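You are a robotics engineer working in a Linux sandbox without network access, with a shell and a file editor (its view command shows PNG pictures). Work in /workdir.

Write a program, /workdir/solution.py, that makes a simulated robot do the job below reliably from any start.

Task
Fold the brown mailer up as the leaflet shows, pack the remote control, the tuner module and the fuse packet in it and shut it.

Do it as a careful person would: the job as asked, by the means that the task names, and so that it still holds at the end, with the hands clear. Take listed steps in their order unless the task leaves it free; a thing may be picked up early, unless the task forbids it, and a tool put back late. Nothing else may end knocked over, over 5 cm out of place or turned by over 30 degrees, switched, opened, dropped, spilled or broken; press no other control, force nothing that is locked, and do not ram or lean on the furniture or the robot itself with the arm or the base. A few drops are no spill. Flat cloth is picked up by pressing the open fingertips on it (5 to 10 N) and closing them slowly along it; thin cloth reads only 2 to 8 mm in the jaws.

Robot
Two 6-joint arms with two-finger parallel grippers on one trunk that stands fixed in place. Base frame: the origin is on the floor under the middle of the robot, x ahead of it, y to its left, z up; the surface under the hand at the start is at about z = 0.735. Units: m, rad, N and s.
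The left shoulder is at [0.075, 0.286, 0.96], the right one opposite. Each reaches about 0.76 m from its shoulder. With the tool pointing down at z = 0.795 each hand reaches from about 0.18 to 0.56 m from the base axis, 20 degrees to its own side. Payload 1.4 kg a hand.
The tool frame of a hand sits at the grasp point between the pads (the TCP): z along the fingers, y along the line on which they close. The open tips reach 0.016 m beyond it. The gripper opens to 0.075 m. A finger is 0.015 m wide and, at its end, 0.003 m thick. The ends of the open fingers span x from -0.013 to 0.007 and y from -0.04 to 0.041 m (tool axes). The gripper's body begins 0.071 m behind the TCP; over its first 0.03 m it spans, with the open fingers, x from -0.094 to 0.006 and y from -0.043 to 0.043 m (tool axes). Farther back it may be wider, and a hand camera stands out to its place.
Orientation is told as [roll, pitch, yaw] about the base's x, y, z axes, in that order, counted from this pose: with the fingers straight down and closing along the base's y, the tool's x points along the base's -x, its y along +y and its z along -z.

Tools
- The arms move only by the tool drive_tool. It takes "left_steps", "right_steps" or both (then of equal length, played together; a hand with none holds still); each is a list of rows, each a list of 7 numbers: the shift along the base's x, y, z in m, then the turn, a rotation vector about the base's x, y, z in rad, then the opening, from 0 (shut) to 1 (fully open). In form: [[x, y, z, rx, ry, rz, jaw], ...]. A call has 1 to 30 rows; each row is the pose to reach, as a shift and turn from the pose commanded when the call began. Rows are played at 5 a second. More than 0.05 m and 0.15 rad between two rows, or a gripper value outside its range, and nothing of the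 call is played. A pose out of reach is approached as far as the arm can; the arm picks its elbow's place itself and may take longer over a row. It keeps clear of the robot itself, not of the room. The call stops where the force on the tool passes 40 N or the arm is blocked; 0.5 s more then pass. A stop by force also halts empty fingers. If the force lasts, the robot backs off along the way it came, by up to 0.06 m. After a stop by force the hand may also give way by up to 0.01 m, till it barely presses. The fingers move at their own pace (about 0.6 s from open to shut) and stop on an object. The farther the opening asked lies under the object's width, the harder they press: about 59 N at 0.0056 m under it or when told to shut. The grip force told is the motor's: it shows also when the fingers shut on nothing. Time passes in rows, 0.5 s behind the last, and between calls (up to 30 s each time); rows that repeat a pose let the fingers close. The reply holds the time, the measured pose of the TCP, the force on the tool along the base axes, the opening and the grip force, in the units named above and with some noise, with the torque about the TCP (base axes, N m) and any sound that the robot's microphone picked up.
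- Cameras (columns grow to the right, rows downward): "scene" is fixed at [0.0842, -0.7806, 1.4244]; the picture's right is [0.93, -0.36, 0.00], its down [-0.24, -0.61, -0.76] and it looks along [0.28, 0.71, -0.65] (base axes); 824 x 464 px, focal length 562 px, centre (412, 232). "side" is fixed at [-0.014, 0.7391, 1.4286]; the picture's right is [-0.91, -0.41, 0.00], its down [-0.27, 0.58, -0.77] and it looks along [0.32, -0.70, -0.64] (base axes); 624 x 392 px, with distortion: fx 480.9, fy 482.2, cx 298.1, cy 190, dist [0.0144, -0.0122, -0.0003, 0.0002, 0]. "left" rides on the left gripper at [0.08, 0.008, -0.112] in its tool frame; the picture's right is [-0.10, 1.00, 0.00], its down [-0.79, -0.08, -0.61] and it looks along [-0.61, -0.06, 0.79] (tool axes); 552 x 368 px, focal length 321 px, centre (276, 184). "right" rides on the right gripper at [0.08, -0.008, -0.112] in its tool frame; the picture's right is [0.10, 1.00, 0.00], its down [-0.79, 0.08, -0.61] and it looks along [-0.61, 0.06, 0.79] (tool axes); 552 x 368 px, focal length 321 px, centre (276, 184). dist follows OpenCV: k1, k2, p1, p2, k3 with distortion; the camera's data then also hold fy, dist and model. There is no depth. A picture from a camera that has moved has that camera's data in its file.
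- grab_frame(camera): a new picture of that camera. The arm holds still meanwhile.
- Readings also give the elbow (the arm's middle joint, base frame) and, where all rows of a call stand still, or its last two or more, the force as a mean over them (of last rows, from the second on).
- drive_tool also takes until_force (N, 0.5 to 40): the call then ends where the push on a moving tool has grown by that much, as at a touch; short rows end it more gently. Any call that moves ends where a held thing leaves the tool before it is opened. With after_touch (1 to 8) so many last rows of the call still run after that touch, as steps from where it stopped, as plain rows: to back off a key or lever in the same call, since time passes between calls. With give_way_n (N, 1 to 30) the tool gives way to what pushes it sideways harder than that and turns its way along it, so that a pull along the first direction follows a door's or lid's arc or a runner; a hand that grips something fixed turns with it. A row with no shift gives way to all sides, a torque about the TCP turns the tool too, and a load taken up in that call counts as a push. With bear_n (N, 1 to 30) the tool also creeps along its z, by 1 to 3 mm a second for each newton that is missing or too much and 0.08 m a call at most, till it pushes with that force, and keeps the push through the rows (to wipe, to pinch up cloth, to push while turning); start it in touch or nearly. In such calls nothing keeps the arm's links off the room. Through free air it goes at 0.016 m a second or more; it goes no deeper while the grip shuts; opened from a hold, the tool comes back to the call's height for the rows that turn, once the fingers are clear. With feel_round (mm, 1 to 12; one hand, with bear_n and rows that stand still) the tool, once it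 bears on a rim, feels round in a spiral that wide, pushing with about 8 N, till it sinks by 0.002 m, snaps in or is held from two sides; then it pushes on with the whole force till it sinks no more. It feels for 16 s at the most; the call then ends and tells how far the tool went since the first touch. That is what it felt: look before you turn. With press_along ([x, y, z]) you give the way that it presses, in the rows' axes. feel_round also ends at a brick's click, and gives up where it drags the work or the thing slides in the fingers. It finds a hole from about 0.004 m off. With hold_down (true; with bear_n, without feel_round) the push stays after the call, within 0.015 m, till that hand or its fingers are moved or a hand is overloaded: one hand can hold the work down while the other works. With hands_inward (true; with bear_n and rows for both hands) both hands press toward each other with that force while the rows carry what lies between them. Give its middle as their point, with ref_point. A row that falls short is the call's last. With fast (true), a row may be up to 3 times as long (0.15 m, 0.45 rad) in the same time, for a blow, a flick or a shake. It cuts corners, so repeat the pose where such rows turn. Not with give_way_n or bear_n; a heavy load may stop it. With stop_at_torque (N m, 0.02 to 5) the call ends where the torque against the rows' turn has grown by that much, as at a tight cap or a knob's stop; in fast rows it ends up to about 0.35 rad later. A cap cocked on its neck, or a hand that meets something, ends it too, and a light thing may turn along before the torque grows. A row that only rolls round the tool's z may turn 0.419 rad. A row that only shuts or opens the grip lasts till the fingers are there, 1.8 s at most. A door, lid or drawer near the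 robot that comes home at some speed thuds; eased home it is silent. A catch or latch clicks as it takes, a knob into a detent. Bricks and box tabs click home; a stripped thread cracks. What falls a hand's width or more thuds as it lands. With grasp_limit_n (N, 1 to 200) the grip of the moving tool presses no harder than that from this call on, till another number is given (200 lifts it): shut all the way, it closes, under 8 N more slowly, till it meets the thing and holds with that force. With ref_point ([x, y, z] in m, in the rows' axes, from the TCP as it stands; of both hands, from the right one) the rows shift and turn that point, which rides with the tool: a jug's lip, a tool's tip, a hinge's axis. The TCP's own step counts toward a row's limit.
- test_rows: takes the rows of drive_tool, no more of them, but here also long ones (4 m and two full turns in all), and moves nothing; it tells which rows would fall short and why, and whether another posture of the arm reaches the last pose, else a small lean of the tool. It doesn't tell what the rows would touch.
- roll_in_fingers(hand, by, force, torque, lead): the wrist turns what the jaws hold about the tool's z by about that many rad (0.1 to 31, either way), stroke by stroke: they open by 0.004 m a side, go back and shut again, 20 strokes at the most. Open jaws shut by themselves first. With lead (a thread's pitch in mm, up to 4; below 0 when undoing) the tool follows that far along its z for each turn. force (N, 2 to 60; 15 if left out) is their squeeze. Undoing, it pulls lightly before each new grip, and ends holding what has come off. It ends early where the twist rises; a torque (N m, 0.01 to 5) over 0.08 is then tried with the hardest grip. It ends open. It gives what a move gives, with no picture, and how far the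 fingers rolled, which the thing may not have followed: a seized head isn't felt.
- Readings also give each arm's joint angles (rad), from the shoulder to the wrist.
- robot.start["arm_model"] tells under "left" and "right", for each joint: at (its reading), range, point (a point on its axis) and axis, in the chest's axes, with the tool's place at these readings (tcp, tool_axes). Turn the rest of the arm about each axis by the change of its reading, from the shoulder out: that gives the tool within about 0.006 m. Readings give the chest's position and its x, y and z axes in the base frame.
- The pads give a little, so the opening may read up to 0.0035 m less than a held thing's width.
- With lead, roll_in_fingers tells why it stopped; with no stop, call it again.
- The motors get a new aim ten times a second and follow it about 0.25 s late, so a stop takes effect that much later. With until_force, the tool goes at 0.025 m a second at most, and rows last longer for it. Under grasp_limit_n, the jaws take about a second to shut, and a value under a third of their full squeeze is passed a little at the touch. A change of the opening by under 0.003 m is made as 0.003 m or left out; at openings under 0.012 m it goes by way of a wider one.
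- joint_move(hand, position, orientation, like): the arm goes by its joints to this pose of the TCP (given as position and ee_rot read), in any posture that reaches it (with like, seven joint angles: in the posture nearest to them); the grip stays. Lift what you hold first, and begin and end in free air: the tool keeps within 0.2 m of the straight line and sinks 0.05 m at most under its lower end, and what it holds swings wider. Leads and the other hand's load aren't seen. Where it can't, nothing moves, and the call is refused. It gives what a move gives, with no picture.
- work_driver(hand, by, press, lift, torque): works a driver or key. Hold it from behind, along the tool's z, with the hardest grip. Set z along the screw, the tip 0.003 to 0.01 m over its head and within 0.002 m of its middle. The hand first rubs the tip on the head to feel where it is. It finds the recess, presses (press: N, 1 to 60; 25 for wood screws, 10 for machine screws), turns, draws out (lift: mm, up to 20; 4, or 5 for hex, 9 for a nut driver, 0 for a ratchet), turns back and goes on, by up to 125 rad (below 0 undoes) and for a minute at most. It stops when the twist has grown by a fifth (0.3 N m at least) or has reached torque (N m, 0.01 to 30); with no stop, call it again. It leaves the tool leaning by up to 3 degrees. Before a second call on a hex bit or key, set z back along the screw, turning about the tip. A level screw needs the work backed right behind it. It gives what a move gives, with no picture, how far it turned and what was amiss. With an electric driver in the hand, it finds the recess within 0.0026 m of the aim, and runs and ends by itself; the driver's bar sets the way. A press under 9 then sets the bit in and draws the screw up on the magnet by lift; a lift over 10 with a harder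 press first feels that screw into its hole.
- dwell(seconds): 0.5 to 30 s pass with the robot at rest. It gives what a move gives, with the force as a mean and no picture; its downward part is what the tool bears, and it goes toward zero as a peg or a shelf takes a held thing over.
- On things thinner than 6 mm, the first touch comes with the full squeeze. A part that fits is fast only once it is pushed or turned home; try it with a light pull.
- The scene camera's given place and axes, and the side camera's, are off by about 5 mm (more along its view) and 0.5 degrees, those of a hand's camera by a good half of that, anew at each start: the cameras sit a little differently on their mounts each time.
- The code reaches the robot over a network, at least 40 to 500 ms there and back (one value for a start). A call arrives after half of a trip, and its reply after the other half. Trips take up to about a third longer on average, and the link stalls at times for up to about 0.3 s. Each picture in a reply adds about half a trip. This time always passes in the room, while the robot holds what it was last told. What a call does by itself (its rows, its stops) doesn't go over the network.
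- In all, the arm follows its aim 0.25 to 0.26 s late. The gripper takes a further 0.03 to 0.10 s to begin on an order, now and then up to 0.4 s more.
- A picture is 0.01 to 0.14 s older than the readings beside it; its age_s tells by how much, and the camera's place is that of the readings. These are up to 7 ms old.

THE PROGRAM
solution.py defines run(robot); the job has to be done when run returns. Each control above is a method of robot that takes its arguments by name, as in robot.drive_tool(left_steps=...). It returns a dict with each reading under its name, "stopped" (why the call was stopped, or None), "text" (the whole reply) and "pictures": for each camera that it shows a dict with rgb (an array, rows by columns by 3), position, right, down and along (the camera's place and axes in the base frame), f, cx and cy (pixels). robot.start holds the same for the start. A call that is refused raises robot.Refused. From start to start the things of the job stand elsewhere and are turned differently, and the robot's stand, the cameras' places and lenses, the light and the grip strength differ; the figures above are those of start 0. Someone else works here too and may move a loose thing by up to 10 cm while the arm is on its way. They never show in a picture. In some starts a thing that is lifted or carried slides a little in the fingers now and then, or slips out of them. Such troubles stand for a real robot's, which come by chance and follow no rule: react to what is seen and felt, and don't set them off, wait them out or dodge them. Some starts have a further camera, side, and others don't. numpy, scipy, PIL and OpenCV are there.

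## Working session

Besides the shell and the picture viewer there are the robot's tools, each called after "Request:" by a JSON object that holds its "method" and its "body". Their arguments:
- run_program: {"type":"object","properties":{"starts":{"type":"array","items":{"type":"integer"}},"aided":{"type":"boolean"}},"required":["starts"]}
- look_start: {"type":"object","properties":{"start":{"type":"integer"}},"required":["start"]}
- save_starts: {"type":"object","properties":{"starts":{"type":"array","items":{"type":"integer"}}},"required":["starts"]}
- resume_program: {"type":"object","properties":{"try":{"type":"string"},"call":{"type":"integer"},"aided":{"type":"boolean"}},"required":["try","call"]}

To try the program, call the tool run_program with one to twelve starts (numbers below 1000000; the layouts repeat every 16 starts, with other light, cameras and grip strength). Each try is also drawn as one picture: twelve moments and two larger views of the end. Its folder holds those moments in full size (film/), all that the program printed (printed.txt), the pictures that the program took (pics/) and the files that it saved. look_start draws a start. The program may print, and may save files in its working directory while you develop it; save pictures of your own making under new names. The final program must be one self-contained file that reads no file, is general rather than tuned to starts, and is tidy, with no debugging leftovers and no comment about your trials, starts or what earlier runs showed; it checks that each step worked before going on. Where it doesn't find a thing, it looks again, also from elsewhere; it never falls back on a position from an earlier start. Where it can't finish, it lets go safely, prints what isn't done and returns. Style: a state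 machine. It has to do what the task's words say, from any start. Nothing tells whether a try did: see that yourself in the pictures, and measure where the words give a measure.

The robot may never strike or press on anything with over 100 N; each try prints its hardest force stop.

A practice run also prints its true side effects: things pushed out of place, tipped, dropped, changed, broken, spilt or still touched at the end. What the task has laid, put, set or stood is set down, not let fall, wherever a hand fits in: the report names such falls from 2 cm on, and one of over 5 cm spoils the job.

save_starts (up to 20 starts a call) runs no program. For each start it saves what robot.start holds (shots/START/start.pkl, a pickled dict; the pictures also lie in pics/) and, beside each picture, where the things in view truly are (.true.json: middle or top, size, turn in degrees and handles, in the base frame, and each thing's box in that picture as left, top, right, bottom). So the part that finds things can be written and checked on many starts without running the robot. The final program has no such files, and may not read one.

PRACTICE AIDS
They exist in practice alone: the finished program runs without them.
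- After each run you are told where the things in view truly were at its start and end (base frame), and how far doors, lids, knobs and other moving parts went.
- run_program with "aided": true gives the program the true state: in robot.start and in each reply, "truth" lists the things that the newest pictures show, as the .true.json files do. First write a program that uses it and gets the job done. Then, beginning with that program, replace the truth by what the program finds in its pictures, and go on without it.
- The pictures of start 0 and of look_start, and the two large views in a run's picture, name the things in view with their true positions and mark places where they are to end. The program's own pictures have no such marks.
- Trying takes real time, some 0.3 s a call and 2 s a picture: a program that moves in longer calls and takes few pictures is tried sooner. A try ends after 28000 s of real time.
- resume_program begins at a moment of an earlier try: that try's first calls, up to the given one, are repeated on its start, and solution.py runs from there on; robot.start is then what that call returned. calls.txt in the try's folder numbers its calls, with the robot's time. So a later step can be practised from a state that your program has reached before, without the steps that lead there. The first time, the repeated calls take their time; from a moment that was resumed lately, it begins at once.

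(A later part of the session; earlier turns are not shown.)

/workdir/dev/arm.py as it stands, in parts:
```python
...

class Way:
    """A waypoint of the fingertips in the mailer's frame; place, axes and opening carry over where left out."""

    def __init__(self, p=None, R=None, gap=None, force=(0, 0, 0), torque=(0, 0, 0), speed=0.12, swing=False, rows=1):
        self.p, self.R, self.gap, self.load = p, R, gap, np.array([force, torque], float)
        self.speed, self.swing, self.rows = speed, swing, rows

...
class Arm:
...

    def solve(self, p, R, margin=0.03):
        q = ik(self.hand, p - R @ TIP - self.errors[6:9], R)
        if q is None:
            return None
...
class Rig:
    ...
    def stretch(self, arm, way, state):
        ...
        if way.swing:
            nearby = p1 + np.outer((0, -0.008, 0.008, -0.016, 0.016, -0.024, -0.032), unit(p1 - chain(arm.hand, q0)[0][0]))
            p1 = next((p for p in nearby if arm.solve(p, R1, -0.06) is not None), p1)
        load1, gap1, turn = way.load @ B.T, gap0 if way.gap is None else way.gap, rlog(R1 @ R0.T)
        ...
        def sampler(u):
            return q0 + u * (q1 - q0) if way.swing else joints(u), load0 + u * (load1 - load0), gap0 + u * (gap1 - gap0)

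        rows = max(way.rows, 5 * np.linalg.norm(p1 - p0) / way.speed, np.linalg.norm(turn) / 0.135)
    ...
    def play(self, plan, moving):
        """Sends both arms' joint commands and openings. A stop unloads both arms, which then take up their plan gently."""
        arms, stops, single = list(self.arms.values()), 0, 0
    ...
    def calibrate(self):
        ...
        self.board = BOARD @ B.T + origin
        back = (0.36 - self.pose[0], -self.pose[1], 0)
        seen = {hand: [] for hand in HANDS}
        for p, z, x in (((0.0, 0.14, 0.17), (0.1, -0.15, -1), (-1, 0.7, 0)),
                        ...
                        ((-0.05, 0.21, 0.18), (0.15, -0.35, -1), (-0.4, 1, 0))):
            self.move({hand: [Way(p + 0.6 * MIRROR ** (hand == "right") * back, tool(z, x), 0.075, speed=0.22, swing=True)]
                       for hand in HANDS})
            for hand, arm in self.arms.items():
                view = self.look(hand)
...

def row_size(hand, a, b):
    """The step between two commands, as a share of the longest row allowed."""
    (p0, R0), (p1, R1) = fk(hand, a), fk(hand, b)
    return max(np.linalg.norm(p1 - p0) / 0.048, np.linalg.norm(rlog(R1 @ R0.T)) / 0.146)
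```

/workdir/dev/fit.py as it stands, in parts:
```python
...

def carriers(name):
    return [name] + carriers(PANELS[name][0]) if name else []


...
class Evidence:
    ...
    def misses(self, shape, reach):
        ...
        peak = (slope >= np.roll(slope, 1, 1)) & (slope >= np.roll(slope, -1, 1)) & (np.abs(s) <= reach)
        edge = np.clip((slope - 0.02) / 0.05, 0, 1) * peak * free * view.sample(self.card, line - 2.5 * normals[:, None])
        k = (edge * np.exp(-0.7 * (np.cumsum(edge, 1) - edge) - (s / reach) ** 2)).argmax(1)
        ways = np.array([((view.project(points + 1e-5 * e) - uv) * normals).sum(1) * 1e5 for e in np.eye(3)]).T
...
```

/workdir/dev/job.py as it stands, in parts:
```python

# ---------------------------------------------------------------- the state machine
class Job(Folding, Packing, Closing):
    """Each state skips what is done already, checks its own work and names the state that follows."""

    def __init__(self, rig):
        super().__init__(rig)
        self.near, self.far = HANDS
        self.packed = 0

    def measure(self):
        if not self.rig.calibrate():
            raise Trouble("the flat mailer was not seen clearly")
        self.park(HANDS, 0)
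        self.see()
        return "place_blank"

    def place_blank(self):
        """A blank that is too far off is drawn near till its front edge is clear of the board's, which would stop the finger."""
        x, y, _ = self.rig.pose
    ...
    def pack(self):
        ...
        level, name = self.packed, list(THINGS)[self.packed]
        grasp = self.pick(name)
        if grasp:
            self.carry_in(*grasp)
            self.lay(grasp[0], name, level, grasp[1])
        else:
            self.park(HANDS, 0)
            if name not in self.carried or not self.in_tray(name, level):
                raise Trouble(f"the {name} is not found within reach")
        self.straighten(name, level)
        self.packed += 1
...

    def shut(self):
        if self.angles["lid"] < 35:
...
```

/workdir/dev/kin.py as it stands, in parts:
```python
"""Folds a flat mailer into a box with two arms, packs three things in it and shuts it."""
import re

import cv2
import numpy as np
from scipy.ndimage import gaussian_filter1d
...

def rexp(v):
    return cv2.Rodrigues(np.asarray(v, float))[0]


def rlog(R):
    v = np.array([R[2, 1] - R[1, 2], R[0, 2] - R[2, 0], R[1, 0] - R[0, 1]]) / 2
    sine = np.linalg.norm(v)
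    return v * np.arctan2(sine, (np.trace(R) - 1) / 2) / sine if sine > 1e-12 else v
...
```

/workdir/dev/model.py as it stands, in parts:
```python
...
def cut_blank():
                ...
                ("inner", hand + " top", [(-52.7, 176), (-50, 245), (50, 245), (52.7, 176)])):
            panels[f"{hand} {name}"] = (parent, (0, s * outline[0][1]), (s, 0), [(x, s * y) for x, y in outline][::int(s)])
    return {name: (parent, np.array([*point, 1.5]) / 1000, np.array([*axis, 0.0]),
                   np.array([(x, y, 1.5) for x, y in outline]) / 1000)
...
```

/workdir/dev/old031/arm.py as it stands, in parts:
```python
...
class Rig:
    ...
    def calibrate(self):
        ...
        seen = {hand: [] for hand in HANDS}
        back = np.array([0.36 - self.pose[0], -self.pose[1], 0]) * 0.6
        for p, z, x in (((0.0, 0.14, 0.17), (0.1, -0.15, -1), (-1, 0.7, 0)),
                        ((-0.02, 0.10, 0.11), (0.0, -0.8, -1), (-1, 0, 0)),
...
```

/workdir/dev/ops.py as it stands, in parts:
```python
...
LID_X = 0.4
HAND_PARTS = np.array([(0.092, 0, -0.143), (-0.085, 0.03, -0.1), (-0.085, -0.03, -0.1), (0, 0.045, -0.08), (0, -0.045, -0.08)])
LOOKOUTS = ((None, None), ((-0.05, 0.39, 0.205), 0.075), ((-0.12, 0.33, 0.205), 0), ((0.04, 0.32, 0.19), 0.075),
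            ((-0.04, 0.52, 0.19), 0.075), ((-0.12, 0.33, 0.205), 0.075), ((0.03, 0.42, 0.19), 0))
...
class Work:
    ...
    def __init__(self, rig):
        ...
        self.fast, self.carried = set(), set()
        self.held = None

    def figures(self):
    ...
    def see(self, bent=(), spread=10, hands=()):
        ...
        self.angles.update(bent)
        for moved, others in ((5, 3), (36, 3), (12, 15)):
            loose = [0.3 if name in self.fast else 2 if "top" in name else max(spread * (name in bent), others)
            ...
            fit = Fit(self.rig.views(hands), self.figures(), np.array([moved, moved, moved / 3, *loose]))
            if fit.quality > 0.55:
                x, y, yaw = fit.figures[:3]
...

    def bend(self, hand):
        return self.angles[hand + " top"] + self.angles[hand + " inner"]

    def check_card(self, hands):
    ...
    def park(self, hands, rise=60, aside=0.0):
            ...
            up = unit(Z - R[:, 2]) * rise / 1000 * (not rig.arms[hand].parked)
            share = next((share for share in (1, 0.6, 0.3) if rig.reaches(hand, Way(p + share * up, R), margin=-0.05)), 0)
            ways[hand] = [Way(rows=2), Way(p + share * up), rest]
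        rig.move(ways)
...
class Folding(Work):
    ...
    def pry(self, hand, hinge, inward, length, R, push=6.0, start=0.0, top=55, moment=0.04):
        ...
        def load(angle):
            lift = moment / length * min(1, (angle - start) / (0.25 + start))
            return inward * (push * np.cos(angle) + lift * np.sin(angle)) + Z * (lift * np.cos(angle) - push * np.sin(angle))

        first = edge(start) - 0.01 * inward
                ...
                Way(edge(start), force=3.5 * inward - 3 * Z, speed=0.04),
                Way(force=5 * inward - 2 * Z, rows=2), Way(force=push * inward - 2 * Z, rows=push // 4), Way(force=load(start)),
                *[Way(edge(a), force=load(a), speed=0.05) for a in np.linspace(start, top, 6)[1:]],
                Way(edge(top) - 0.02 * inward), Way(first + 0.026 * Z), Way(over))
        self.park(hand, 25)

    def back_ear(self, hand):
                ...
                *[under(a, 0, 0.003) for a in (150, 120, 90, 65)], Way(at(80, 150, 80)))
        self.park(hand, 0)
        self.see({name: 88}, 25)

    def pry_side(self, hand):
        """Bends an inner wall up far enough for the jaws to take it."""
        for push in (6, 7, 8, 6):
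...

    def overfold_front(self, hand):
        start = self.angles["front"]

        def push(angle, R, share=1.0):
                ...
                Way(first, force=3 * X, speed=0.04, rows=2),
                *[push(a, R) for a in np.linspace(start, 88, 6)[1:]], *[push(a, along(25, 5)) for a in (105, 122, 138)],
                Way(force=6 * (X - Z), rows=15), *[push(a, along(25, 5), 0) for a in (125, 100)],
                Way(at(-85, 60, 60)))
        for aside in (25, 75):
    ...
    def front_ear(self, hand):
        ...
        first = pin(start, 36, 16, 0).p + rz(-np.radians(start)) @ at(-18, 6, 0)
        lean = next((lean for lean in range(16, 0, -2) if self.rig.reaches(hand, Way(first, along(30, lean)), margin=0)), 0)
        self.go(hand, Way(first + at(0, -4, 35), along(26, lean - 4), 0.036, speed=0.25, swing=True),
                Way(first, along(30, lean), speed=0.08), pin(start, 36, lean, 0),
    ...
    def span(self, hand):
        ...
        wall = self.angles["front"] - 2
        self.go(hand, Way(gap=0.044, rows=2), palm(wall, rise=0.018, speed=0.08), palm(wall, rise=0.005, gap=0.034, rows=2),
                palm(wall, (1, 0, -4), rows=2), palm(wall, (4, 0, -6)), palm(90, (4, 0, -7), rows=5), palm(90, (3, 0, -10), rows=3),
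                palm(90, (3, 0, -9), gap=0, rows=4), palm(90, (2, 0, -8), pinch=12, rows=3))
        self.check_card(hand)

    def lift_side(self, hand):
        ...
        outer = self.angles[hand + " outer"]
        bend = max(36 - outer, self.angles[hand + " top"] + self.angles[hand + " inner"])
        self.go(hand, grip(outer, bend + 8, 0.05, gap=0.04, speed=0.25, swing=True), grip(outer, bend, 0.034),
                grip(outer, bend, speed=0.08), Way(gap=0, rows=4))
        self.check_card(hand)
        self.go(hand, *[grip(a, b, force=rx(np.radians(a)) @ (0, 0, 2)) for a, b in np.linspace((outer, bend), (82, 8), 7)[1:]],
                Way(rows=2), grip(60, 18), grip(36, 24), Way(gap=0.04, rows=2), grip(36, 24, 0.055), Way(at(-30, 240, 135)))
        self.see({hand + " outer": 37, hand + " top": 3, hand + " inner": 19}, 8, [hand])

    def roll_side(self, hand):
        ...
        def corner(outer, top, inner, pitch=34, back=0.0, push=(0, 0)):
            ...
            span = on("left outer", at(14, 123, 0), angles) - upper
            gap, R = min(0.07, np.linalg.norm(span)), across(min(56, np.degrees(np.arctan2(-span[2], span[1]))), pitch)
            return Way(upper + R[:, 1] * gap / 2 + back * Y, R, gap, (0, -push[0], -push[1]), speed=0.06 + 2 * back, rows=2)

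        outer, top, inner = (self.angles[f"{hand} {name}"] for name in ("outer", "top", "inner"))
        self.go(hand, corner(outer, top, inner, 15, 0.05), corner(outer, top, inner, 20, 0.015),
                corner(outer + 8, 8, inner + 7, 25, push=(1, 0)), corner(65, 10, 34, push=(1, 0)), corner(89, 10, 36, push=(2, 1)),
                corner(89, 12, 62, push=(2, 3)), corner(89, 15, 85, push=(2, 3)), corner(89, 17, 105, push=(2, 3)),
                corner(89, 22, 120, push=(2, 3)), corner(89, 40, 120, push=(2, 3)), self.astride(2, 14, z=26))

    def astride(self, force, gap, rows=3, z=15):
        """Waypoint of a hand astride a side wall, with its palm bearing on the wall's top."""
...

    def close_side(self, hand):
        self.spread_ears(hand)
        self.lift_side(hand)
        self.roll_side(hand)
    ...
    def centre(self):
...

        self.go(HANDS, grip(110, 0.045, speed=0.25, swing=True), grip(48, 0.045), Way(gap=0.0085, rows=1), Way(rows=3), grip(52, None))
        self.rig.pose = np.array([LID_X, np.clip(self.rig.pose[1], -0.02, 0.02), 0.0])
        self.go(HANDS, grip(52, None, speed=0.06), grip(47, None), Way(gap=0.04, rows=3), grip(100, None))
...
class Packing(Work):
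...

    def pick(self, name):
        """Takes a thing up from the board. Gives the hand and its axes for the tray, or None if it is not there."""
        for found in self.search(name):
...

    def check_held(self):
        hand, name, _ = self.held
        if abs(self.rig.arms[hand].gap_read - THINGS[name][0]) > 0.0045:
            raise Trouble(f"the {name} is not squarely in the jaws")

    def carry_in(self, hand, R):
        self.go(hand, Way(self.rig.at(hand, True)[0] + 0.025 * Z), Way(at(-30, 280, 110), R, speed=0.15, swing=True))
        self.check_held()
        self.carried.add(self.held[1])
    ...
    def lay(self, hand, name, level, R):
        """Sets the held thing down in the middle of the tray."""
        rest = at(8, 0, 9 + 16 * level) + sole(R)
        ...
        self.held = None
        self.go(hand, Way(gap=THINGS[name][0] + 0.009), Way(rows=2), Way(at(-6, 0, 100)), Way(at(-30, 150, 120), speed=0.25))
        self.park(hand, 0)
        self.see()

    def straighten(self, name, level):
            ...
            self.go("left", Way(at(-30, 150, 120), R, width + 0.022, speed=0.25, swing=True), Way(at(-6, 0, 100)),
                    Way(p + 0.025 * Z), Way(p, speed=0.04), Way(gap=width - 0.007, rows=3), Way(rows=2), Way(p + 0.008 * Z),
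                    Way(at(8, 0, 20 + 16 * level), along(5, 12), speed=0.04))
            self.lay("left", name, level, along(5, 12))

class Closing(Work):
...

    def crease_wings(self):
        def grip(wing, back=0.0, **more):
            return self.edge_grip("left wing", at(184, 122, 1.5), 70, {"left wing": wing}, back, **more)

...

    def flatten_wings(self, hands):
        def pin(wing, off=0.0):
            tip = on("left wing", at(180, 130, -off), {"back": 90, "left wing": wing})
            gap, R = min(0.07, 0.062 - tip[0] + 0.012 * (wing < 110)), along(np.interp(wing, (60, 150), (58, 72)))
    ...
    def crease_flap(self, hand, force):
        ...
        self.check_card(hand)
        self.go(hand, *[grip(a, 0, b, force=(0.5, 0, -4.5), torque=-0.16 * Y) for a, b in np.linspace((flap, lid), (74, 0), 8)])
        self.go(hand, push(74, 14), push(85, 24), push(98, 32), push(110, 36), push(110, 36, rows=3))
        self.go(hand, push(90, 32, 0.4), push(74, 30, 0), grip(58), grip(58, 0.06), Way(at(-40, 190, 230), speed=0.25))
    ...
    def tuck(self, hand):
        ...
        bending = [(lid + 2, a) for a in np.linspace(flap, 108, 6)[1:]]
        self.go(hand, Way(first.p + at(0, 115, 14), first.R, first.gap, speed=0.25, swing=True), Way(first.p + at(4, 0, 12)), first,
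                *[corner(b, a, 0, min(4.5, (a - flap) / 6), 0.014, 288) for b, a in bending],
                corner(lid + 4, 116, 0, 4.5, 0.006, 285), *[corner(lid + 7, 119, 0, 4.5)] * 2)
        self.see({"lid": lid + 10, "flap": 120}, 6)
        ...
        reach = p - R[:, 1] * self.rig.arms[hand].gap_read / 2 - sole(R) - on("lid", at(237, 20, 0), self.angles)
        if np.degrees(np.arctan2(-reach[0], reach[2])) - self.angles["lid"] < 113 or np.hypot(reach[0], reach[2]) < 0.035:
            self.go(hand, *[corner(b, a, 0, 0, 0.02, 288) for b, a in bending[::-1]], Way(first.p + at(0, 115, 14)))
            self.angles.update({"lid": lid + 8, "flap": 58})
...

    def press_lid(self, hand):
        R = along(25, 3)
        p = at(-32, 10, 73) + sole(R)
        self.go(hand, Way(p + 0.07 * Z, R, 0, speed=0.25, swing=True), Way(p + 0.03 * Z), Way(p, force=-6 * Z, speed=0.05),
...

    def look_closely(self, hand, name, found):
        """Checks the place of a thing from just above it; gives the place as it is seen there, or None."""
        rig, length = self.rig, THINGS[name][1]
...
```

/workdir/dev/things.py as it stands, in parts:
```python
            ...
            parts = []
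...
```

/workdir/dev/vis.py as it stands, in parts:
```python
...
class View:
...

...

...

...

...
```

```bash
cd /workdir/dev && python3 - <<'E'
from ed import *
import re
def S(f,*pairs):
    for a,b in zip(pairs[::2],pairs[1::2]): sub(a,b,f)
S('kin.py',
'''def rexp(v):
''','''def rexp(v):
    """Rotation matrix of a rotation vector."""
''',
'''def rlog(R):
''','''def rlog(R):
    """Rotation vector of a rotation matrix."""
''',
'''"""Folds a flat mailer into a box with two arms, packs three things in it and shuts it."""''',
'''"""Folds a flat mailer into a box with two arms, packs three things in it and shuts it.

The arms and cameras are first measured against the flat blank. From then on a hinged model of the mailer is fitted
to the pictures after each step, and the hands' waypoints are given in the mailer's frame. Job is the state machine.
"""''')
S('model.py',
'''            panels[f"{hand} {name}"] = (parent, (0, s * outline[0][1]), (s, 0), [(x, s * y) for x, y in outline][::int(s)])
''','''            corners = [(x, s * y) for x, y in outline]
            panels[f"{hand} {name}"] = (parent, (0, corners[0][1]), (s, 0), corners[::int(s)])
''')
S('vis.py',
'''        for a, b, radius in ((joints[1], joints[2], 0.06), (joints[2], joints[3], 0.06), (joints[3], joints[4], 0.05),
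                             (joints[4], joints[4] + 0.07 * axes[4], 0.042), (joints[4], joints[4] + 0.06 * R[:, 2], 0.042),
''','''        for a, b, radius in ((joints[1], joints[2], 0.06), (joints[2], joints[3], 0.06), (joints[3], joints[4], 0.05),
                             (joints[4], joints[4] + 0.07 * axes[4], 0.042),
                             (joints[4], joints[4] + 0.06 * R[:, 2], 0.042),
''',
'''    def ray(self, uv):
        xy = (np.asarray(uv, float) - self.c) / self.f
        return np.concatenate([xy, np.ones_like(xy[..., :1])], -1) @ self.R.T

''','',
'''    """A picture with its camera; for a hand's camera also the pixels that the gripper hides."""''',
'''    """A picture with its camera, and which of its pixels are free of the robot's own parts."""''',
'''        self.free = np.ones(self.rgb.shape[:2], np.float32)
''','''        self.free = np.ones(self.rgb.shape[:2], np.float32)
        self.grey = self.board = self.loose = self.q = None
''')
S('fit.py',
'''        edge = np.clip((slope - 0.02) / 0.05, 0, 1) * peak * free * view.sample(self.card, line - 2.5 * normals[:, None])
''','''        inside = view.sample(self.card, line - 2.5 * normals[:, None])
        edge = np.clip((slope - 0.02) / 0.05, 0, 1) * peak * free * inside
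''',
'''def carriers(name):
''','''def carriers(name):
    """The panels whose creases move this one."""
''')
S('things.py',
'''            for axis, kernel, half, size in ((0, step, length, (2 * width - 1, 1)), (1, step.T, width, (1, 2 * length - 1))):
''','''            for axis, kernel, half, size in ((0, step, length, (2 * width - 1, 1)),
                                             (1, step.T, width, (1, 2 * length - 1))):
''')
S('arm.py',
'''            nearby = p1 + np.outer((0, -0.008, 0.008, -0.016, 0.016, -0.024, -0.032), unit(p1 - chain(arm.hand, q0)[0][0]))
''','''            outward = unit(p1 - chain(arm.hand, q0)[0][0])
            nearby = p1 + np.outer((0, -0.008, 0.008, -0.016, 0.016, -0.024, -0.032), outward)
''',
'''            return q0 + u * (q1 - q0) if way.swing else joints(u), load0 + u * (load1 - load0), gap0 + u * (gap1 - gap0)
''','''            q = q0 + u * (q1 - q0) if way.swing else joints(u)
            return q, load0 + u * (load1 - load0), gap0 + u * (gap1 - gap0)
''',
'''        """Sends both arms' joint commands and openings. A stop unloads both arms, which then take up their plan gently."""''',
'''        """Sends both arms' commands and openings. A stop unloads both arms, which then take up their plan gently."""''',
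'''            self.move({hand: [Way(p + 0.6 * MIRROR ** (hand == "right") * back, tool(z, x), 0.075, speed=0.22, swing=True)]
                       for hand in HANDS})
''','''            spots = {"left": p + 0.6 * back, "right": p + 0.6 * MIRROR * back}
            self.move({hand: [Way(spots[hand], tool(z, x), 0.075, speed=0.22, swing=True)] for hand in HANDS})
''',
'''        back = (0.36 - self.pose[0], -self.pose[1], 0)
''','''        back = np.array([0.36 - self.pose[0], -self.pose[1], 0])
''',
'''    """A waypoint of the fingertips in the mailer's frame; place, axes and opening carry over where left out."""
''','''    """A waypoint of the fingertips in the mailer's frame, with the force and torque that they exert there.

    Place, axes and opening carry over where left out. With swing the joints turn evenly, else the tips go straight.
    """
''',
'''    def solve(self, p, R, margin=0.03):
''','''    def solve(self, p, R, margin=0.03):
        """Joint readings at which the fingertips truly have this pose, or None if they are out of range."""
''')
s=open('arm.py').read();i=s.index('\n\ndef row_size');rs=s[i:];s=s[:i]
s=s.replace('\n\nclass Way:',rs+'\n\nclass Way:',1).replace('\n\n\n\nclass Way','\n\n\nclass Way');open('arm.py','w').write(s)
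S('ops.py',
'''HAND_PARTS = np.array([(0.092, 0, -0.143), (-0.085, 0.03, -0.1), (-0.085, -0.03, -0.1), (0, 0.045, -0.08), (0, -0.045, -0.08)])
''','''HAND_PARTS = 1e-3 * np.array([(92, 0, -143), (-85, 30, -100), (-85, -30, -100), (0, 45, -80), (0, -45, -80)])
''',
'''            share = next((share for share in (1, 0.6, 0.3) if rig.reaches(hand, Way(p + share * up, R), margin=-0.05)), 0)
''','''            share = next((s for s in (1, 0.6, 0.3) if rig.reaches(hand, Way(p + s * up, R), margin=-0.05)), 0)
''',
'''            lift = moment / length * min(1, (angle - start) / (0.25 + start))
            return inward * (push * np.cos(angle) + lift * np.sin(angle)) + Z * (lift * np.cos(angle) - push * np.sin(angle))
''','''            lift, c, s = moment / length * min(1, (angle - start) / (0.25 + start)), np.cos(angle), np.sin(angle)
            return inward * (push * c + lift * s) + Z * (lift * c - push * s)
''',
'''                Way(force=5 * inward - 2 * Z, rows=2), Way(force=push * inward - 2 * Z, rows=push // 4), Way(force=load(start)),
                *[Way(edge(a), force=load(a), speed=0.05) for a in np.linspace(start, top, 6)[1:]],
''','''                Way(force=5 * inward - 2 * Z, rows=2), Way(force=push * inward - 2 * Z, rows=push // 4),
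                Way(force=load(start)),
                *[Way(edge(a), force=load(a), speed=0.05) for a in np.linspace(start, top, 6)[1:]],
''',
'''                *[push(a, R) for a in np.linspace(start, 88, 6)[1:]], *[push(a, along(25, 5)) for a in (105, 122, 138)],
''','''                *[push(a, R) for a in np.linspace(start, 88, 6)[1:]],
                *[push(a, along(25, 5)) for a in (105, 122, 138)],
''',
'''        lean = next((lean for lean in range(16, 0, -2) if self.rig.reaches(hand, Way(first, along(30, lean)), margin=0)), 0)
''','''        lean = next((a for a in range(16, 0, -2) if self.rig.reaches(hand, Way(first, along(30, a)), margin=0)), 0)
''',
'''        self.go(hand, Way(gap=0.044, rows=2), palm(wall, rise=0.018, speed=0.08), palm(wall, rise=0.005, gap=0.034, rows=2),
                palm(wall, (1, 0, -4), rows=2), palm(wall, (4, 0, -6)), palm(90, (4, 0, -7), rows=5), palm(90, (3, 0, -10), rows=3),
''','''        self.go(hand, Way(gap=0.044, rows=2), palm(wall, rise=0.018, speed=0.08),
                palm(wall, rise=0.005, gap=0.034, rows=2), palm(wall, (1, 0, -4), rows=2), palm(wall, (4, 0, -6)),
                palm(90, (4, 0, -7), rows=5), palm(90, (3, 0, -10), rows=3),
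''',
'''        bend = max(36 - outer, self.angles[hand + " top"] + self.angles[hand + " inner"])
''','''        bend = max(36 - outer, self.bend(hand))
''',
'''        self.go(hand, *[grip(a, b, force=rx(np.radians(a)) @ (0, 0, 2)) for a, b in np.linspace((outer, bend), (82, 8), 7)[1:]],
                Way(rows=2), grip(60, 18), grip(36, 24), Way(gap=0.04, rows=2), grip(36, 24, 0.055), Way(at(-30, 240, 135)))
''','''        rising = np.linspace((outer, bend), (82, 8), 7)[1:]
        self.go(hand, *[grip(a, b, force=rx(np.radians(a)) @ (0, 0, 2)) for a, b in rising], Way(rows=2),
                grip(60, 18), grip(36, 24), Way(gap=0.04, rows=2), grip(36, 24, 0.055), Way(at(-30, 240, 135)))
''',
'''            gap, R = min(0.07, np.linalg.norm(span)), across(min(56, np.degrees(np.arctan2(-span[2], span[1]))), pitch)
            return Way(upper + R[:, 1] * gap / 2 + back * Y, R, gap, (0, -push[0], -push[1]), speed=0.06 + 2 * back, rows=2)
''','''            gap, R = min(0.07, np.linalg.norm(span)), across(min(56, np.degrees(np.arctan2(-span[2], span[1]))), pitch)
            p = upper + R[:, 1] * gap / 2 + back * Y
            return Way(p, R, gap, (0, -push[0], -push[1]), speed=0.06 + 2 * back, rows=2)
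''',
'''                corner(outer + 8, 8, inner + 7, 25, push=(1, 0)), corner(65, 10, 34, push=(1, 0)), corner(89, 10, 36, push=(2, 1)),
                corner(89, 12, 62, push=(2, 3)), corner(89, 15, 85, push=(2, 3)), corner(89, 17, 105, push=(2, 3)),
                corner(89, 22, 120, push=(2, 3)), corner(89, 40, 120, push=(2, 3)), self.astride(2, 14, z=26))
''','''                corner(outer + 8, 8, inner + 7, 25, push=(1, 0)), corner(65, 10, 34, push=(1, 0)),
                corner(89, 10, 36, push=(2, 1)),
                *[corner(89, a, b, push=(2, 3)) for a, b in ((12, 62), (15, 85), (17, 105), (22, 120), (40, 120))],
                self.astride(2, 14, z=26))
''',
'''        self.go(HANDS, grip(110, 0.045, speed=0.25, swing=True), grip(48, 0.045), Way(gap=0.0085, rows=1), Way(rows=3), grip(52, None))
''','''        self.go(HANDS, grip(110, 0.045, speed=0.25, swing=True), grip(48, 0.045), Way(gap=0.0085), Way(rows=3),
                grip(52, None))
''',
'''        self.go(hand, Way(gap=THINGS[name][0] + 0.009), Way(rows=2), Way(at(-6, 0, 100)), Way(at(-30, 150, 120), speed=0.25))
''','''        self.go(hand, Way(gap=THINGS[name][0] + 0.009), Way(rows=2), Way(at(-6, 0, 100)),
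                Way(at(-30, 150, 120), speed=0.25))
''',
'''                    Way(p + 0.025 * Z), Way(p, speed=0.04), Way(gap=width - 0.007, rows=3), Way(rows=2), Way(p + 0.008 * Z),
                    Way(at(8, 0, 20 + 16 * level), along(5, 12), speed=0.04))
''','''                    Way(p + 0.025 * Z), Way(p, speed=0.04), Way(gap=width - 0.007, rows=3), Way(rows=2),
                    Way(p + 0.008 * Z), Way(at(8, 0, 20 + 16 * level), along(5, 12), speed=0.04))
''',
'''        self.go(hand, *[grip(a, 0, b, force=(0.5, 0, -4.5), torque=-0.16 * Y) for a, b in np.linspace((flap, lid), (74, 0), 8)])
''','''        turning = np.linspace((flap, lid), (74, 0), 8)
        self.go(hand, *[grip(a, 0, b, force=(0.5, 0, -4.5), torque=-0.16 * Y) for a, b in turning])
''',
'''        self.go(hand, Way(first.p + at(0, 115, 14), first.R, first.gap, speed=0.25, swing=True), Way(first.p + at(4, 0, 12)), first,
''','''        self.go(hand, Way(first.p + at(0, 115, 14), first.R, first.gap, speed=0.25, swing=True),
                Way(first.p + at(4, 0, 12)), first,
''',
'''        if np.degrees(np.arctan2(-reach[0], reach[2])) - self.angles["lid"] < 113 or np.hypot(reach[0], reach[2]) < 0.035:
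''','''        bent = np.degrees(np.arctan2(-reach[0], reach[2])) - self.angles["lid"]
        if bent < 113 or np.hypot(reach[0], reach[2]) < 0.035:
''',
'''    def overfold_front(self, hand):
''','''    def overfold_front(self, hand):
        """Pushes the front wall well past upright, so that it springs back only a little short of it."""
''',
'''    def close_side(self, hand):
''','''    def close_side(self, hand):
        """Rolls a side wall over its two ears and locks it."""
''',
'''    def bend(self, hand):
''','''    def bend(self, hand):
        """How far an inner wall is bent against its outer wall."""
''',
'''    def carry_in(self, hand, R):
''','''    def carry_in(self, hand, R):
        """Brings the held thing over the tray."""
''',
'''    def crease_wings(self):
''','''    def crease_wings(self):
        """Turns each wing in while the other hand holds the lid by the other wing."""
''',
'''    def flatten_wings(self, hands):
''','''    def flatten_wings(self, hands):
        """Pinches wings flat on the lid, so that they stay square to it."""
''',
'''    def press_lid(self, hand):
''','''    def press_lid(self, hand):
        """Presses the front of a lid that is not quite home."""
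''')
s=open('ops.py').read();i=s.index('\n    def look_closely');lc=s[i:];s=s[:i]
s=s.replace('\n    def pick(self',lc+'\n    def pick(self',1);open('ops.py','w').write(s)
s=open('job.py').read()
m=re.search(r'(?s)\n\nTRIES = 4.*?"shutting the lid"}\n',s);s=s.replace(m[0],'')
s=s.replace('''the state machine
class Job''','''the state machine
STATES = {
    "measure": "finding the mailer",
    "place_blank": "bringing it within reach",
    "crease_sides": "creasing the side flaps",
    "front_up": "raising the front wall",
    "front_ears_in": "turning the front ears in",
    "first_side": "raising the back wall and locking one side wall",
    "second_side": "locking the other side wall",
    "release": "setting the tray straight",
    "pack": "packing the three things",
    "bend_wings": "bending the lid's wings",
    "bend_flap": "bending the tuck flap",
    "shut": "shutting the lid"}
TRIES = 4


class Job''')
m=re.search(r'(?s)    def bend_flap.*?return "shut"\n\n',s);s=s.replace(m[0],'').replace('    def shut(self)',m[0]+'    def shut(self)')
s=s.replace('''        """A blank that is too far off is drawn near till its front edge is clear of the board's, which would stop the finger."""''',
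'''        """A far blank is drawn near till its front edge is clear of the board's, which would stop the finger."""''')
open('job.py','w').write(s)
E
python3 mk.py final; awk 'length>120' ../solution.py; grep -n -B1 -A1 -P '^$' ../solution.py | head -0; python3 - <<'E'
import re,ast
s=open('/workdir/solution.py').read()
print('blank runs',[s[:m.start()].count('\n') for m in re.finditer(r'\n\n\n\n',s)],'tight',[s[:m.start()].count('\n') for m in re.finditer(r'[^\n]\n\n?(def|class) ',s)])
t=ast.parse(s);names=[n.name for n in ast.walk(t) if isinstance(n,(ast.FunctionDef,ast.ClassDef))]+[x.id for n in t.body if isinstance(n,ast.Assign) for x in ast.walk(n.targets[0]) if isinstance(x,ast.Name)]
print('unused',[n for n in names if len(re.findall(r'\b'+n+r'\b',s))<2])
for f in ast.walk(t):
    if isinstance(f,ast.FunctionDef):
        st={x.id for x in ast.walk(f) if isinstance(x,ast.Name) and isinstance(x.ctx,ast.Store)}|{a.arg for a in f.args.args};ld={x.id for x in ast.walk(f) if isinstance(x,ast.Name) and isinstance(x.ctx,ast.Load)}
        if st-ld-{'_','self'}:print(f.name,st-ld)
E
for s in 72 75 76 79 80 81 82 83 85 89 90 106; do echo $s; done | xargs -P2 -I{} python3 rp.py ../solution.py 039s{} n 2>&1 | sort | diff - /tmp/old.txt && echo identical
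```

```text
                pin(118, 56, 0), pin(134, 52, 0), pin(148, 38, 0, 2), pin(162, 22, 0, 1), pin(174, 8, 0, 0), Way(rows=4),
            self.go(hand, press(force - 4, 14, 6), press(force - 4, 14, 2), press(force - 4, 7, 4), press(force - 4, 16),
        """The most upright grasp across a lying thing's width and the axes with which it goes into the tray, or None."""
            ways = [Way(above + shift * aside, R, 0.075, speed=0.25, swing=True) for shift in (length / 2 - 0.04, 0, -0.02)]
        """Turns the flap over in the jaws as far as the wrist goes, then opens them and pushes on with the upper finger."""
        """Takes the lid's end between the fingertips, so that one bends the flap in while the other leads the lid down."""
        self.go(hand, press(69, 3), press(80, 5), press(91, 8), Way(force=-10 * Z, rows=10), press(90, 0), press(90, 0, 50))
        self.go(hand, Way(p + 0.07 * Z, R, 0, speed=0.25, swing=True), Way(p + 0.03 * Z), Way(p, force=-6 * Z, speed=0.05),
                self.go(hand, Way(self.rig.at(hand)[0] * [1, 1, 0] + 0.1 * Z), Way(spot.p + 0.1 * Z, spot.R, swing=True),
blank runs [] tight [115]
unused ['run']
identical
```

```bash
cd /workdir/dev && python3 - <<'E'
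from ed import *
def S(f,*pairs):
    for a,b in zip(pairs[::2],pairs[1::2]): sub(a,b,f)
S('ops.py',
'''pin(174, 8, 0, 0), Way(rows=4),
                pin(140''','''pin(174, 8, 0, 0),
                Way(rows=4), pin(140''',
'''press(force - 4, 7, 4), press(force - 4, 16),
                    press(force + 1''','''press(force - 4, 7, 4),
                    press(force - 4, 16), press(force + 1''',
'"""The most upright grasp across a lying thing\'s width and the axes with which it goes into the tray, or None."""',
'"""The most upright grasp across a lying thing and the axes with which it goes into the tray, or None."""',
'''            ways = [Way(above + shift * aside, R, 0.075, speed=0.25, swing=True) for shift in (length / 2 - 0.04, 0, -0.02)]
''','''            ways = [Way(above + shift * aside, R, 0.075, speed=0.25, swing=True)
                    for shift in (length / 2 - 0.04, 0, -0.02)]
''',
'"""Turns the flap over in the jaws as far as the wrist goes, then opens them and pushes on with the upper finger."""',
'"""Turns the flap over in the jaws as far as the wrist goes, then pushes it on with the upper finger."""',
'"""Takes the lid\'s end between the fingertips, so that one bends the flap in while the other leads the lid down."""',
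'"""Takes the lid\'s end between the fingertips: one bends the flap in while the other leads the lid down."""',
'''Way(force=-10 * Z, rows=10), press(90, 0), press(90, 0, 50))''','''Way(force=-10 * Z, rows=10),
                press(90, 0), press(90, 0, 50))''',
'''Way(p + 0.03 * Z), Way(p, force=-6 * Z, speed=0.05),
                Way(force=-18 * Z, rows=4), Way(force=-18 * Z, rows=5), Way(rows=2), Way(p + 0.04 * Z))''',
'''Way(p + 0.03 * Z),
                Way(p, force=-6 * Z, speed=0.05), Way(force=-18 * Z, rows=4), Way(force=-18 * Z, rows=5),
                Way(rows=2), Way(p + 0.04 * Z))''',
'''        for moved, others in ((5, 3), (36, 3), (12, 15)):''','''        for moved, others, least in ((5, 3, 0.55), (36, 3, 0.52), (12, 15, 0.48)):''',
'fit.quality > 0.55','fit.quality > least',
'''        """Sets the held thing down in the middle of the tray."""''','''        """Sets the held thing down in the middle of the tray; tells whether the jaws still felt it there."""''',
'''        self.held = None
        self.go(hand, Way(gap=THINGS''','''        felt, self.held = self.feels(hand, name), None
        self.go(hand, Way(gap=THINGS''',
'''        self.park(hand, 0)
        self.see()

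    def straighten''','''        self.park(hand, 0)
        self.see()
        return felt

    def straighten''',
'''    def check_held(self):
        hand, name, _ = self.held
        if abs(self.rig.arms[hand].gap_read - THINGS[name][0]) > 0.0045:
''','''    def feels(self, hand, name):
        return abs(self.rig.arms[hand].gap_read - THINGS[name][0]) < 0.0045

    def check_held(self):
        hand, name, _ = self.held
        if not self.feels(hand, name):
''')
S('job.py',
'''0.1 * Z), Way(spot.p + 0.1 * Z, spot.R, swing=True),
                        Way(spot.p + 0.015 * Z), Way(spot.p + 0.002 * Z, speed=0.03), Way(gap=0.075, rows=3))''',
'''0.1 * Z),
                        Way(spot.p + 0.1 * Z, spot.R, swing=True), Way(spot.p + 0.015 * Z),
                        Way(spot.p + 0.002 * Z, speed=0.03), Way(gap=0.075, rows=3))''',
'''        grasp = self.pick(name)
        if grasp:
            self.carry_in(*grasp)
            self.lay(grasp[0], name, level, grasp[1])
        else:
            self.park(HANDS, 0)
            if name not in self.carried or not self.in_tray(name, level):
                raise Trouble(f"the {name} is not found within reach")
''','''        grasp, laid = self.pick(name), False
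        if grasp:
            self.carry_in(*grasp)
            laid = self.lay(grasp[0], name, level, grasp[1])
        else:
            self.park(HANDS, 0)
        if not laid and not (name in self.carried and self.in_tray(name, level)):
            raise Trouble(f"the {name} is seen neither in the tray nor within reach")
''')
E
python3 mk.py final; awk 'length>120' ../solution.py; sed -n 108,118p ../solution.py; tail -22 ../solution.py
for s in 72 75 76 79 80 81 82 83 85 89 90 106; do echo $s; done | xargs -P2 -I{} python3 rp.py ../solution.py 039s{} n 2>&1 | sort | diff - /tmp/old.txt && echo identical; grep -n -i -E 'truth|open\(|pickle' ../solution.py; mkdir -p old040 && cp kin.py model.py vis.py fit.py things.py arm.py ops.py job.py old040/
```

```text
def tool(z, x):
    """Tool axes with the fingers along z and the camera's side toward x."""
    z = unit(z)
    x = unit(np.asarray(x, float) - z * np.dot(x, z))
    return np.array([x, np.cross(z, x), z]).T


# ---------------------------------------------------------------- the mailer's panels
def cut_blank():
    """Each panel of the flat blank: its parent, a point and the axis of its crease, and its outline."""
        while state != "done" and troubles < TRIES:
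            try:
                if troubles:
                    self.clear(at(25 * (troubles - 1), 0, 0))
                    if state != "measure":
                        self.see(dict(self.angles), 12)
                state, troubles = getattr(self, state)(), 0
            except (Trouble, self.rig.robot.Refused) as trouble:
                print(f"{STATES[state]}: {trouble}")
                troubles += 1
        return state


def run(robot):
    job = Job(Rig(robot))
    state = job.work()
    if state != "done":
        try:
            job.clear()
        except (Trouble, robot.Refused) as trouble:
            print("The hands could not be drawn back:", trouble)
        print("Not done:", "; ".join(list(STATES.values())[list(STATES).index(state):]))
identical
```

Request:
{"method": "run_program", "body": {"starts": [208,209,210,211,212,213,214,215,220,221,222,223], "aided": false}}

```text
start 208: the program ran to its end; ended at 607 s after 317 calls; force stops 0; side effects: none; picture: runs/040_start208/film.png
truly, at the start (base frame, m): brown mailer middle [0.317, -0.02, 0.747], turned -90.0 degrees; remote control middle [0.418, 0.393, 0.754], turned 67.0 degrees; brown mailer inside top [0.321, -0.02, 0.749], turned -90.0 degrees; tuner module middle [0.506, -0.393, 0.754], turned 96.0 degrees; fuse packet middle [0.272, -0.408, 0.754], turned -114.0 degrees; brown mailer front wall middle [0.225, -0.02, 0.747], turned to 0.0 degrees (shut 90.0, open 0.0); brown mailer left front ear middle [0.226, 0.1, 0.747], turned to -0.0 degrees (shut 90.0, open 0.0); brown mailer left outer wall middle [0.317, 0.114, 0.747], turned to 0.0 degrees (shut 90.0, open 0.0); brown mailer left wall top middle [0.317, 0.153, 0.747], turned to -0.0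 degrees (shut 90.0, open 0.0); black work board middle [0.397, -0.02, 0.74], turned -90.0 degrees; brown mailer back wall middle [0.409, -0.02, 0.747], turned to -0.0 degrees (shut 90.0, open 0.0); brown mailer left back ear middle [0.408, 0.1, 0.747], turned to 0.0 degrees (shut 90.0, open 0.0); brown mailer left inner wall middle [0.317, 0.191, 0.747], turned to -0.0 degrees (shut 90.0, open 0.0); brown mailer right wall top middle [0.317, -0.193, 0.747], turned to -0.0 degrees (shut 90.0, open 0.0); brown mailer right outer wall middle [0.317, -0.154, 0.747], turned to 0.0 degrees (shut 90.0, open 0.0); brown mailer right inner wall middle [0.317, -0.231, 0.747], turned to -0.0 degrees (shut 90.0, open 0.0)
truly, at the end (base frame, m): brown mailer middle [0.399, -0.002, 0.747], turned -89.0 degrees; brown mailer right wall top middle [0.401, -0.097, 0.819], turned to 90.2 degrees (shut 90.0, open 0.0); brown mailer left wall top middle [0.396, 0.094, 0.819], turned to 88.9 degrees (shut 90.0, open 0.0); brown mailer right outer wall middle [0.401, -0.1, 0.783], turned to 89.6 degrees (shut 90.0, open 0.0); brown mailer right lid wing middle [0.403, -0.088, 0.79], turned to 91.5 degrees (shut 90.0, open 0.0); brown mailer left outer wall middle [0.396, 0.097, 0.783], turned to 89.6 degrees (shut 90.0, open 0.0); brown mailer right inner wall middle [0.401, -0.093, 0.784], turned to 89.2 degrees (shut 90.0, open 0.0); brown mailer left inner wall middle [0.396, 0.09, 0.784], turned to 90.6 degrees (shut 90.0, open 0.0); brown mailer lid middle [0.399, -0.002, 0.816], turned to 91.2 degrees (shut 90.0, open 0.0); brown mailer front wall middle [0.342, -0.003, 0.783], turned to 89.3 degrees (shut 90.0, open 0.0); black work board middle [0.397, -0.02, 0.74], turned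 -90.0 degrees; brown mailer back wall middle [0.455, 0.0, 0.783], turned to 91.1 degrees (shut 90.0, open 0.0)
truly, parts that move: brown mailer front wall turns from 90 (shut) to 0 (open) degrees: 0 at the start, 0 to 135.6 on the way, 89.3 at the end; brown mailer left front ear turns from 90 (shut) to 0 (open) degrees: -0 at the start, -1.7 to 172 on the way, 89.5 at the end; brown mailer left outer wall turns from 90 (shut) to 0 (open) degrees: 0 at the start, -0.1 to 90.4 on the way, 89.6 at the end; brown mailer left wall top turns from 90 (shut) to 0 (open) degrees: -0 at the start, -0.1 to 90.8 on the way, 88.9 at the end; brown mailer back wall turns from 90 (shut) to 0 (open) degrees: -0 at the start, -0.1 to 91.1 on the way, 91.1 at the end; brown mailer left back ear turns from 90 (shut) to 0 (open) degrees: 0 at the start, 0 to 172 on the way, 89.5 at the end; brown mailer left inner wall turns from 90 (shut) to 0 (open) degrees: -0 at the start, -0 to 124.7 on the way, 90.6 at the end; brown mailer right wall top turns from 90 (shut) to 0 (open) degrees: -0 at the start, -0.1 to 92.1 on the way, 90.2 at the end

start 209: the program ran to its end; ended at 793 s after 345 calls; force stops 0; side effects: none; picture: runs/040_start209/film.png
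truly, at the start (base frame, m): brown mailer middle [0.409, -0.105, 0.747], turned -90.0 degrees; remote control middle [0.395, 0.272, 0.754], turned 8.0 degrees; brown mailer inside top [0.413, -0.105, 0.749], turned -90.0 degrees; tuner module middle [0.574, -0.333, 0.754], turned -23.0 degrees; fuse packet middle [0.409, -0.456, 0.754], turned 109.0 degrees; brown mailer right front ear middle [0.318, -0.224, 0.747], turned to -0.0 degrees (shut 90.0, open 0.0); brown mailer left front ear middle [0.319, 0.016, 0.747], turned to -0.0 degrees (shut 90.0, open 0.0); brown mailer right outer wall middle [0.408, -0.239, 0.747], turned to 0.0 degrees (shut 90.0, open 0.0); brown mailer right wall top middle [0.408, -0.278, 0.747], turned to -0.0 degrees (shut 90.0, open 0.0); brown mailer right inner wall middle [0.408, -0.316, 0.747], turned to -0.0 degrees (shut 90.0, open 0.0); brown mailer front wall middle [0.317, -0.104, 0.747], turned to 0.0 degrees (shut 90.0, open 0.0); brown mailer left outer wall middle [0.409, 0.029, 0.747], turned to 0.0 degrees (shut 90.0, open 0.0); brown mailer left wall top middle [0.409, 0.068, 0.747], turned to -0.0 degrees (shut 90.0, open 0.0); brown mailer left inner wall middle [0.41, 0.106, 0.747], turned to -0.0 degrees (shut 90.0, open 0.0); brown mailer right back ear middle [0.499, -0.225, 0.747], turned to 0.0 degrees (shut 90.0, open 0.0); brown mailer left back ear middle [0.5, 0.015, 0.747], turned to 0.0 degrees (shut 90.0, open 0.0)
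truly, at the end (base frame, m): brown mailer middle [0.41, 0.091, 0.747], turned -83.0 degrees; remote control middle [0.415, 0.089, 0.757], turned 6.0 degrees; brown mailer inside top [0.414, 0.092, 0.749], turned -83.0 degrees; tuner module middle [0.414, 0.078, 0.773], turned -173.0 degrees; fuse packet middle [0.415, 0.083, 0.789], turned -175.0 degrees; brown mailer left lid wing middle [0.419, 0.177, 0.867], turned to 95.5 degrees (shut 90.0, open 0.0); brown mailer left wall top middle [0.398, 0.186, 0.819], turned to 87.7 degrees (shut 90.0, open 0.0); brown mailer tuck flap middle [0.413, 0.092, 0.932], turned to 68.5 degrees (shut 90.0, open 0.0); brown mailer left outer wall middle [0.398, 0.189, 0.783], turned to 89.6 degrees (shut 90.0, open 0.0); brown mailer left inner wall middle [0.399, 0.182, 0.784], turned to 91.7 degrees (shut 90.0, open 0.0); brown mailer right lid wing middle [0.446, -0.009, 0.868], turned to 52.0 degrees (shut 90.0, open 0.0); brown mailer lid middle [0.454, 0.096, 0.872], turned to 9.8 degrees (shut 90.0, open 0.0); brown mailer right wall top middle [0.421, -0.003, 0.818], turned to 93.7 degrees (shut 90.0, open 0.0); brown mailer front wall middle [0.353, 0.084, 0.783], turned to 89.6 degrees (shut 90.0, open 0.0); brown mailer right outer wall middle [0.421, -0.007, 0.783], turned to 89.6 degrees (shut 90.0, open 0.0); black work board middle [0.489, -0.105, 0.74], turned -90.0 degrees
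truly, parts that move: brown mailer right front ear turns from 90 (shut) to 0 (open) degrees: -0 at the start, -2.8 to 171.1 on the way, 89.5 at the end; brown mailer left front ear turns from 90 (shut) to 0 (open) degrees: -0 at the start, -2.8 to 172 on the way, 89.5 at the end; brown mailer right outer wall turns from 90 (shut) to 0 (open) degrees: 0 at the start, 0 to 90.4 on the way, 89.6 at the end; brown mailer right wall top turns from 90 (shut) to 0 (open) degrees: -0 at the start, -0 to 95.1 on the way, 93.7 at the end; brown mailer right inner wall turns from 90 (shut) to 0 (open) degrees: -0 at the start, -0 to 124.2 on the way, 85.4 at the end; brown mailer front wall turns from 90 (shut) to 0 (open) degrees: 0 at the start, 0 to 136.1 on the way, 89.6 at the end; brown mailer left outer wall turns from 90 (shut) to 0 (open) degrees: 0 at the start, 0 to 90.4 on the way, 89.6 at the end; brown mailer left wall top turns from 90 (shut) to 0 (open) degrees: -0 at the start, -0.1 to 91 on the way, 87.7 at the end
packing the three things: the tuner module is not squarely in the jaws

start 210: the program ran to its end; ended at 585 s after 321 calls; force stops 0; side effects: none; picture: runs/040_start210/film.png
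truly, at the start (base frame, m): brown mailer middle [0.41, -0.087, 0.747], turned -89.0 degrees; remote control middle [0.469, 0.34, 0.754], turned -163.0 degrees; brown mailer inside top [0.414, -0.087, 0.749], turned -89.0 degrees; tuner module middle [0.599, -0.318, 0.754], turned 122.0 degrees; fuse packet middle [0.389, -0.507, 0.754], turned 56.0 degrees; brown mailer left front ear middle [0.318, 0.032, 0.747], turned to -0.0 degrees (shut 90.0, open 0.0); brown mailer front wall middle [0.318, -0.088, 0.747], turned to 0.0 degrees (shut 90.0, open 0.0); brown mailer left outer wall middle [0.409, 0.047, 0.747], turned to 0.0 degrees (shut 90.0, open 0.0); brown mailer left wall top middle [0.408, 0.086, 0.747], turned to -0.0 degrees (shut 90.0, open 0.0); brown mailer left inner wall middle [0.408, 0.124, 0.747], turned to -0.0 degrees (shut 90.0, open 0.0); brown mailer right front ear middle [0.321, -0.208, 0.747], turned to -0.0 degrees (shut 90.0, open 0.0); brown mailer right wall top middle [0.412, -0.26, 0.747], turned to -0.0 degrees (shut 90.0, open 0.0); brown mailer right inner wall middle [0.413, -0.298, 0.747], turned to -0.0 degrees (shut 90.0, open 0.0); brown mailer right outer wall middle [0.412, -0.221, 0.747], turned to 0.0 degrees (shut 90.0, open 0.0); brown mailer left back ear middle [0.499, 0.034, 0.747], turned to 0.0 degrees (shut 90.0, open 0.0); black work board middle [0.49, -0.086, 0.74], turned -89.0 degrees
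truly, at the end (base frame, m): brown mailer middle [0.386, -0.035, 0.747], turned -89.0 degrees; brown mailer right wall top middle [0.387, -0.13, 0.819], turned to 89.8 degrees (shut 90.0, open 0.0); brown mailer left wall top middle [0.385, 0.06, 0.819], turned to 87.9 degrees (shut 90.0, open 0.0); brown mailer right outer wall middle [0.387, -0.133, 0.783], turned to 89.6 degrees (shut 90.0, open 0.0); brown mailer right lid wing middle [0.389, -0.121, 0.79], turned to 91.7 degrees (shut 90.0, open 0.0); brown mailer right inner wall middle [0.387, -0.126, 0.784], turned to 89.6 degrees (shut 90.0, open 0.0); brown mailer left outer wall middle [0.385, 0.064, 0.783], turned to 89.6 degrees (shut 90.0, open 0.0); brown mailer left inner wall middle [0.385, 0.056, 0.784], turned to 91.5 degrees (shut 90.0, open 0.0); brown mailer lid middle [0.387, -0.035, 0.816], turned to 91.3 degrees (shut 90.0, open 0.0); brown mailer front wall middle [0.329, -0.035, 0.783], turned to 89.3 degrees (shut 90.0, open 0.0); brown mailer back wall middle [0.442, -0.034, 0.783], turned to 91.1 degrees (shut 90.0, open 0.0); black work board middle [0.49, -0.086, 0.74], turned -89.0 degrees
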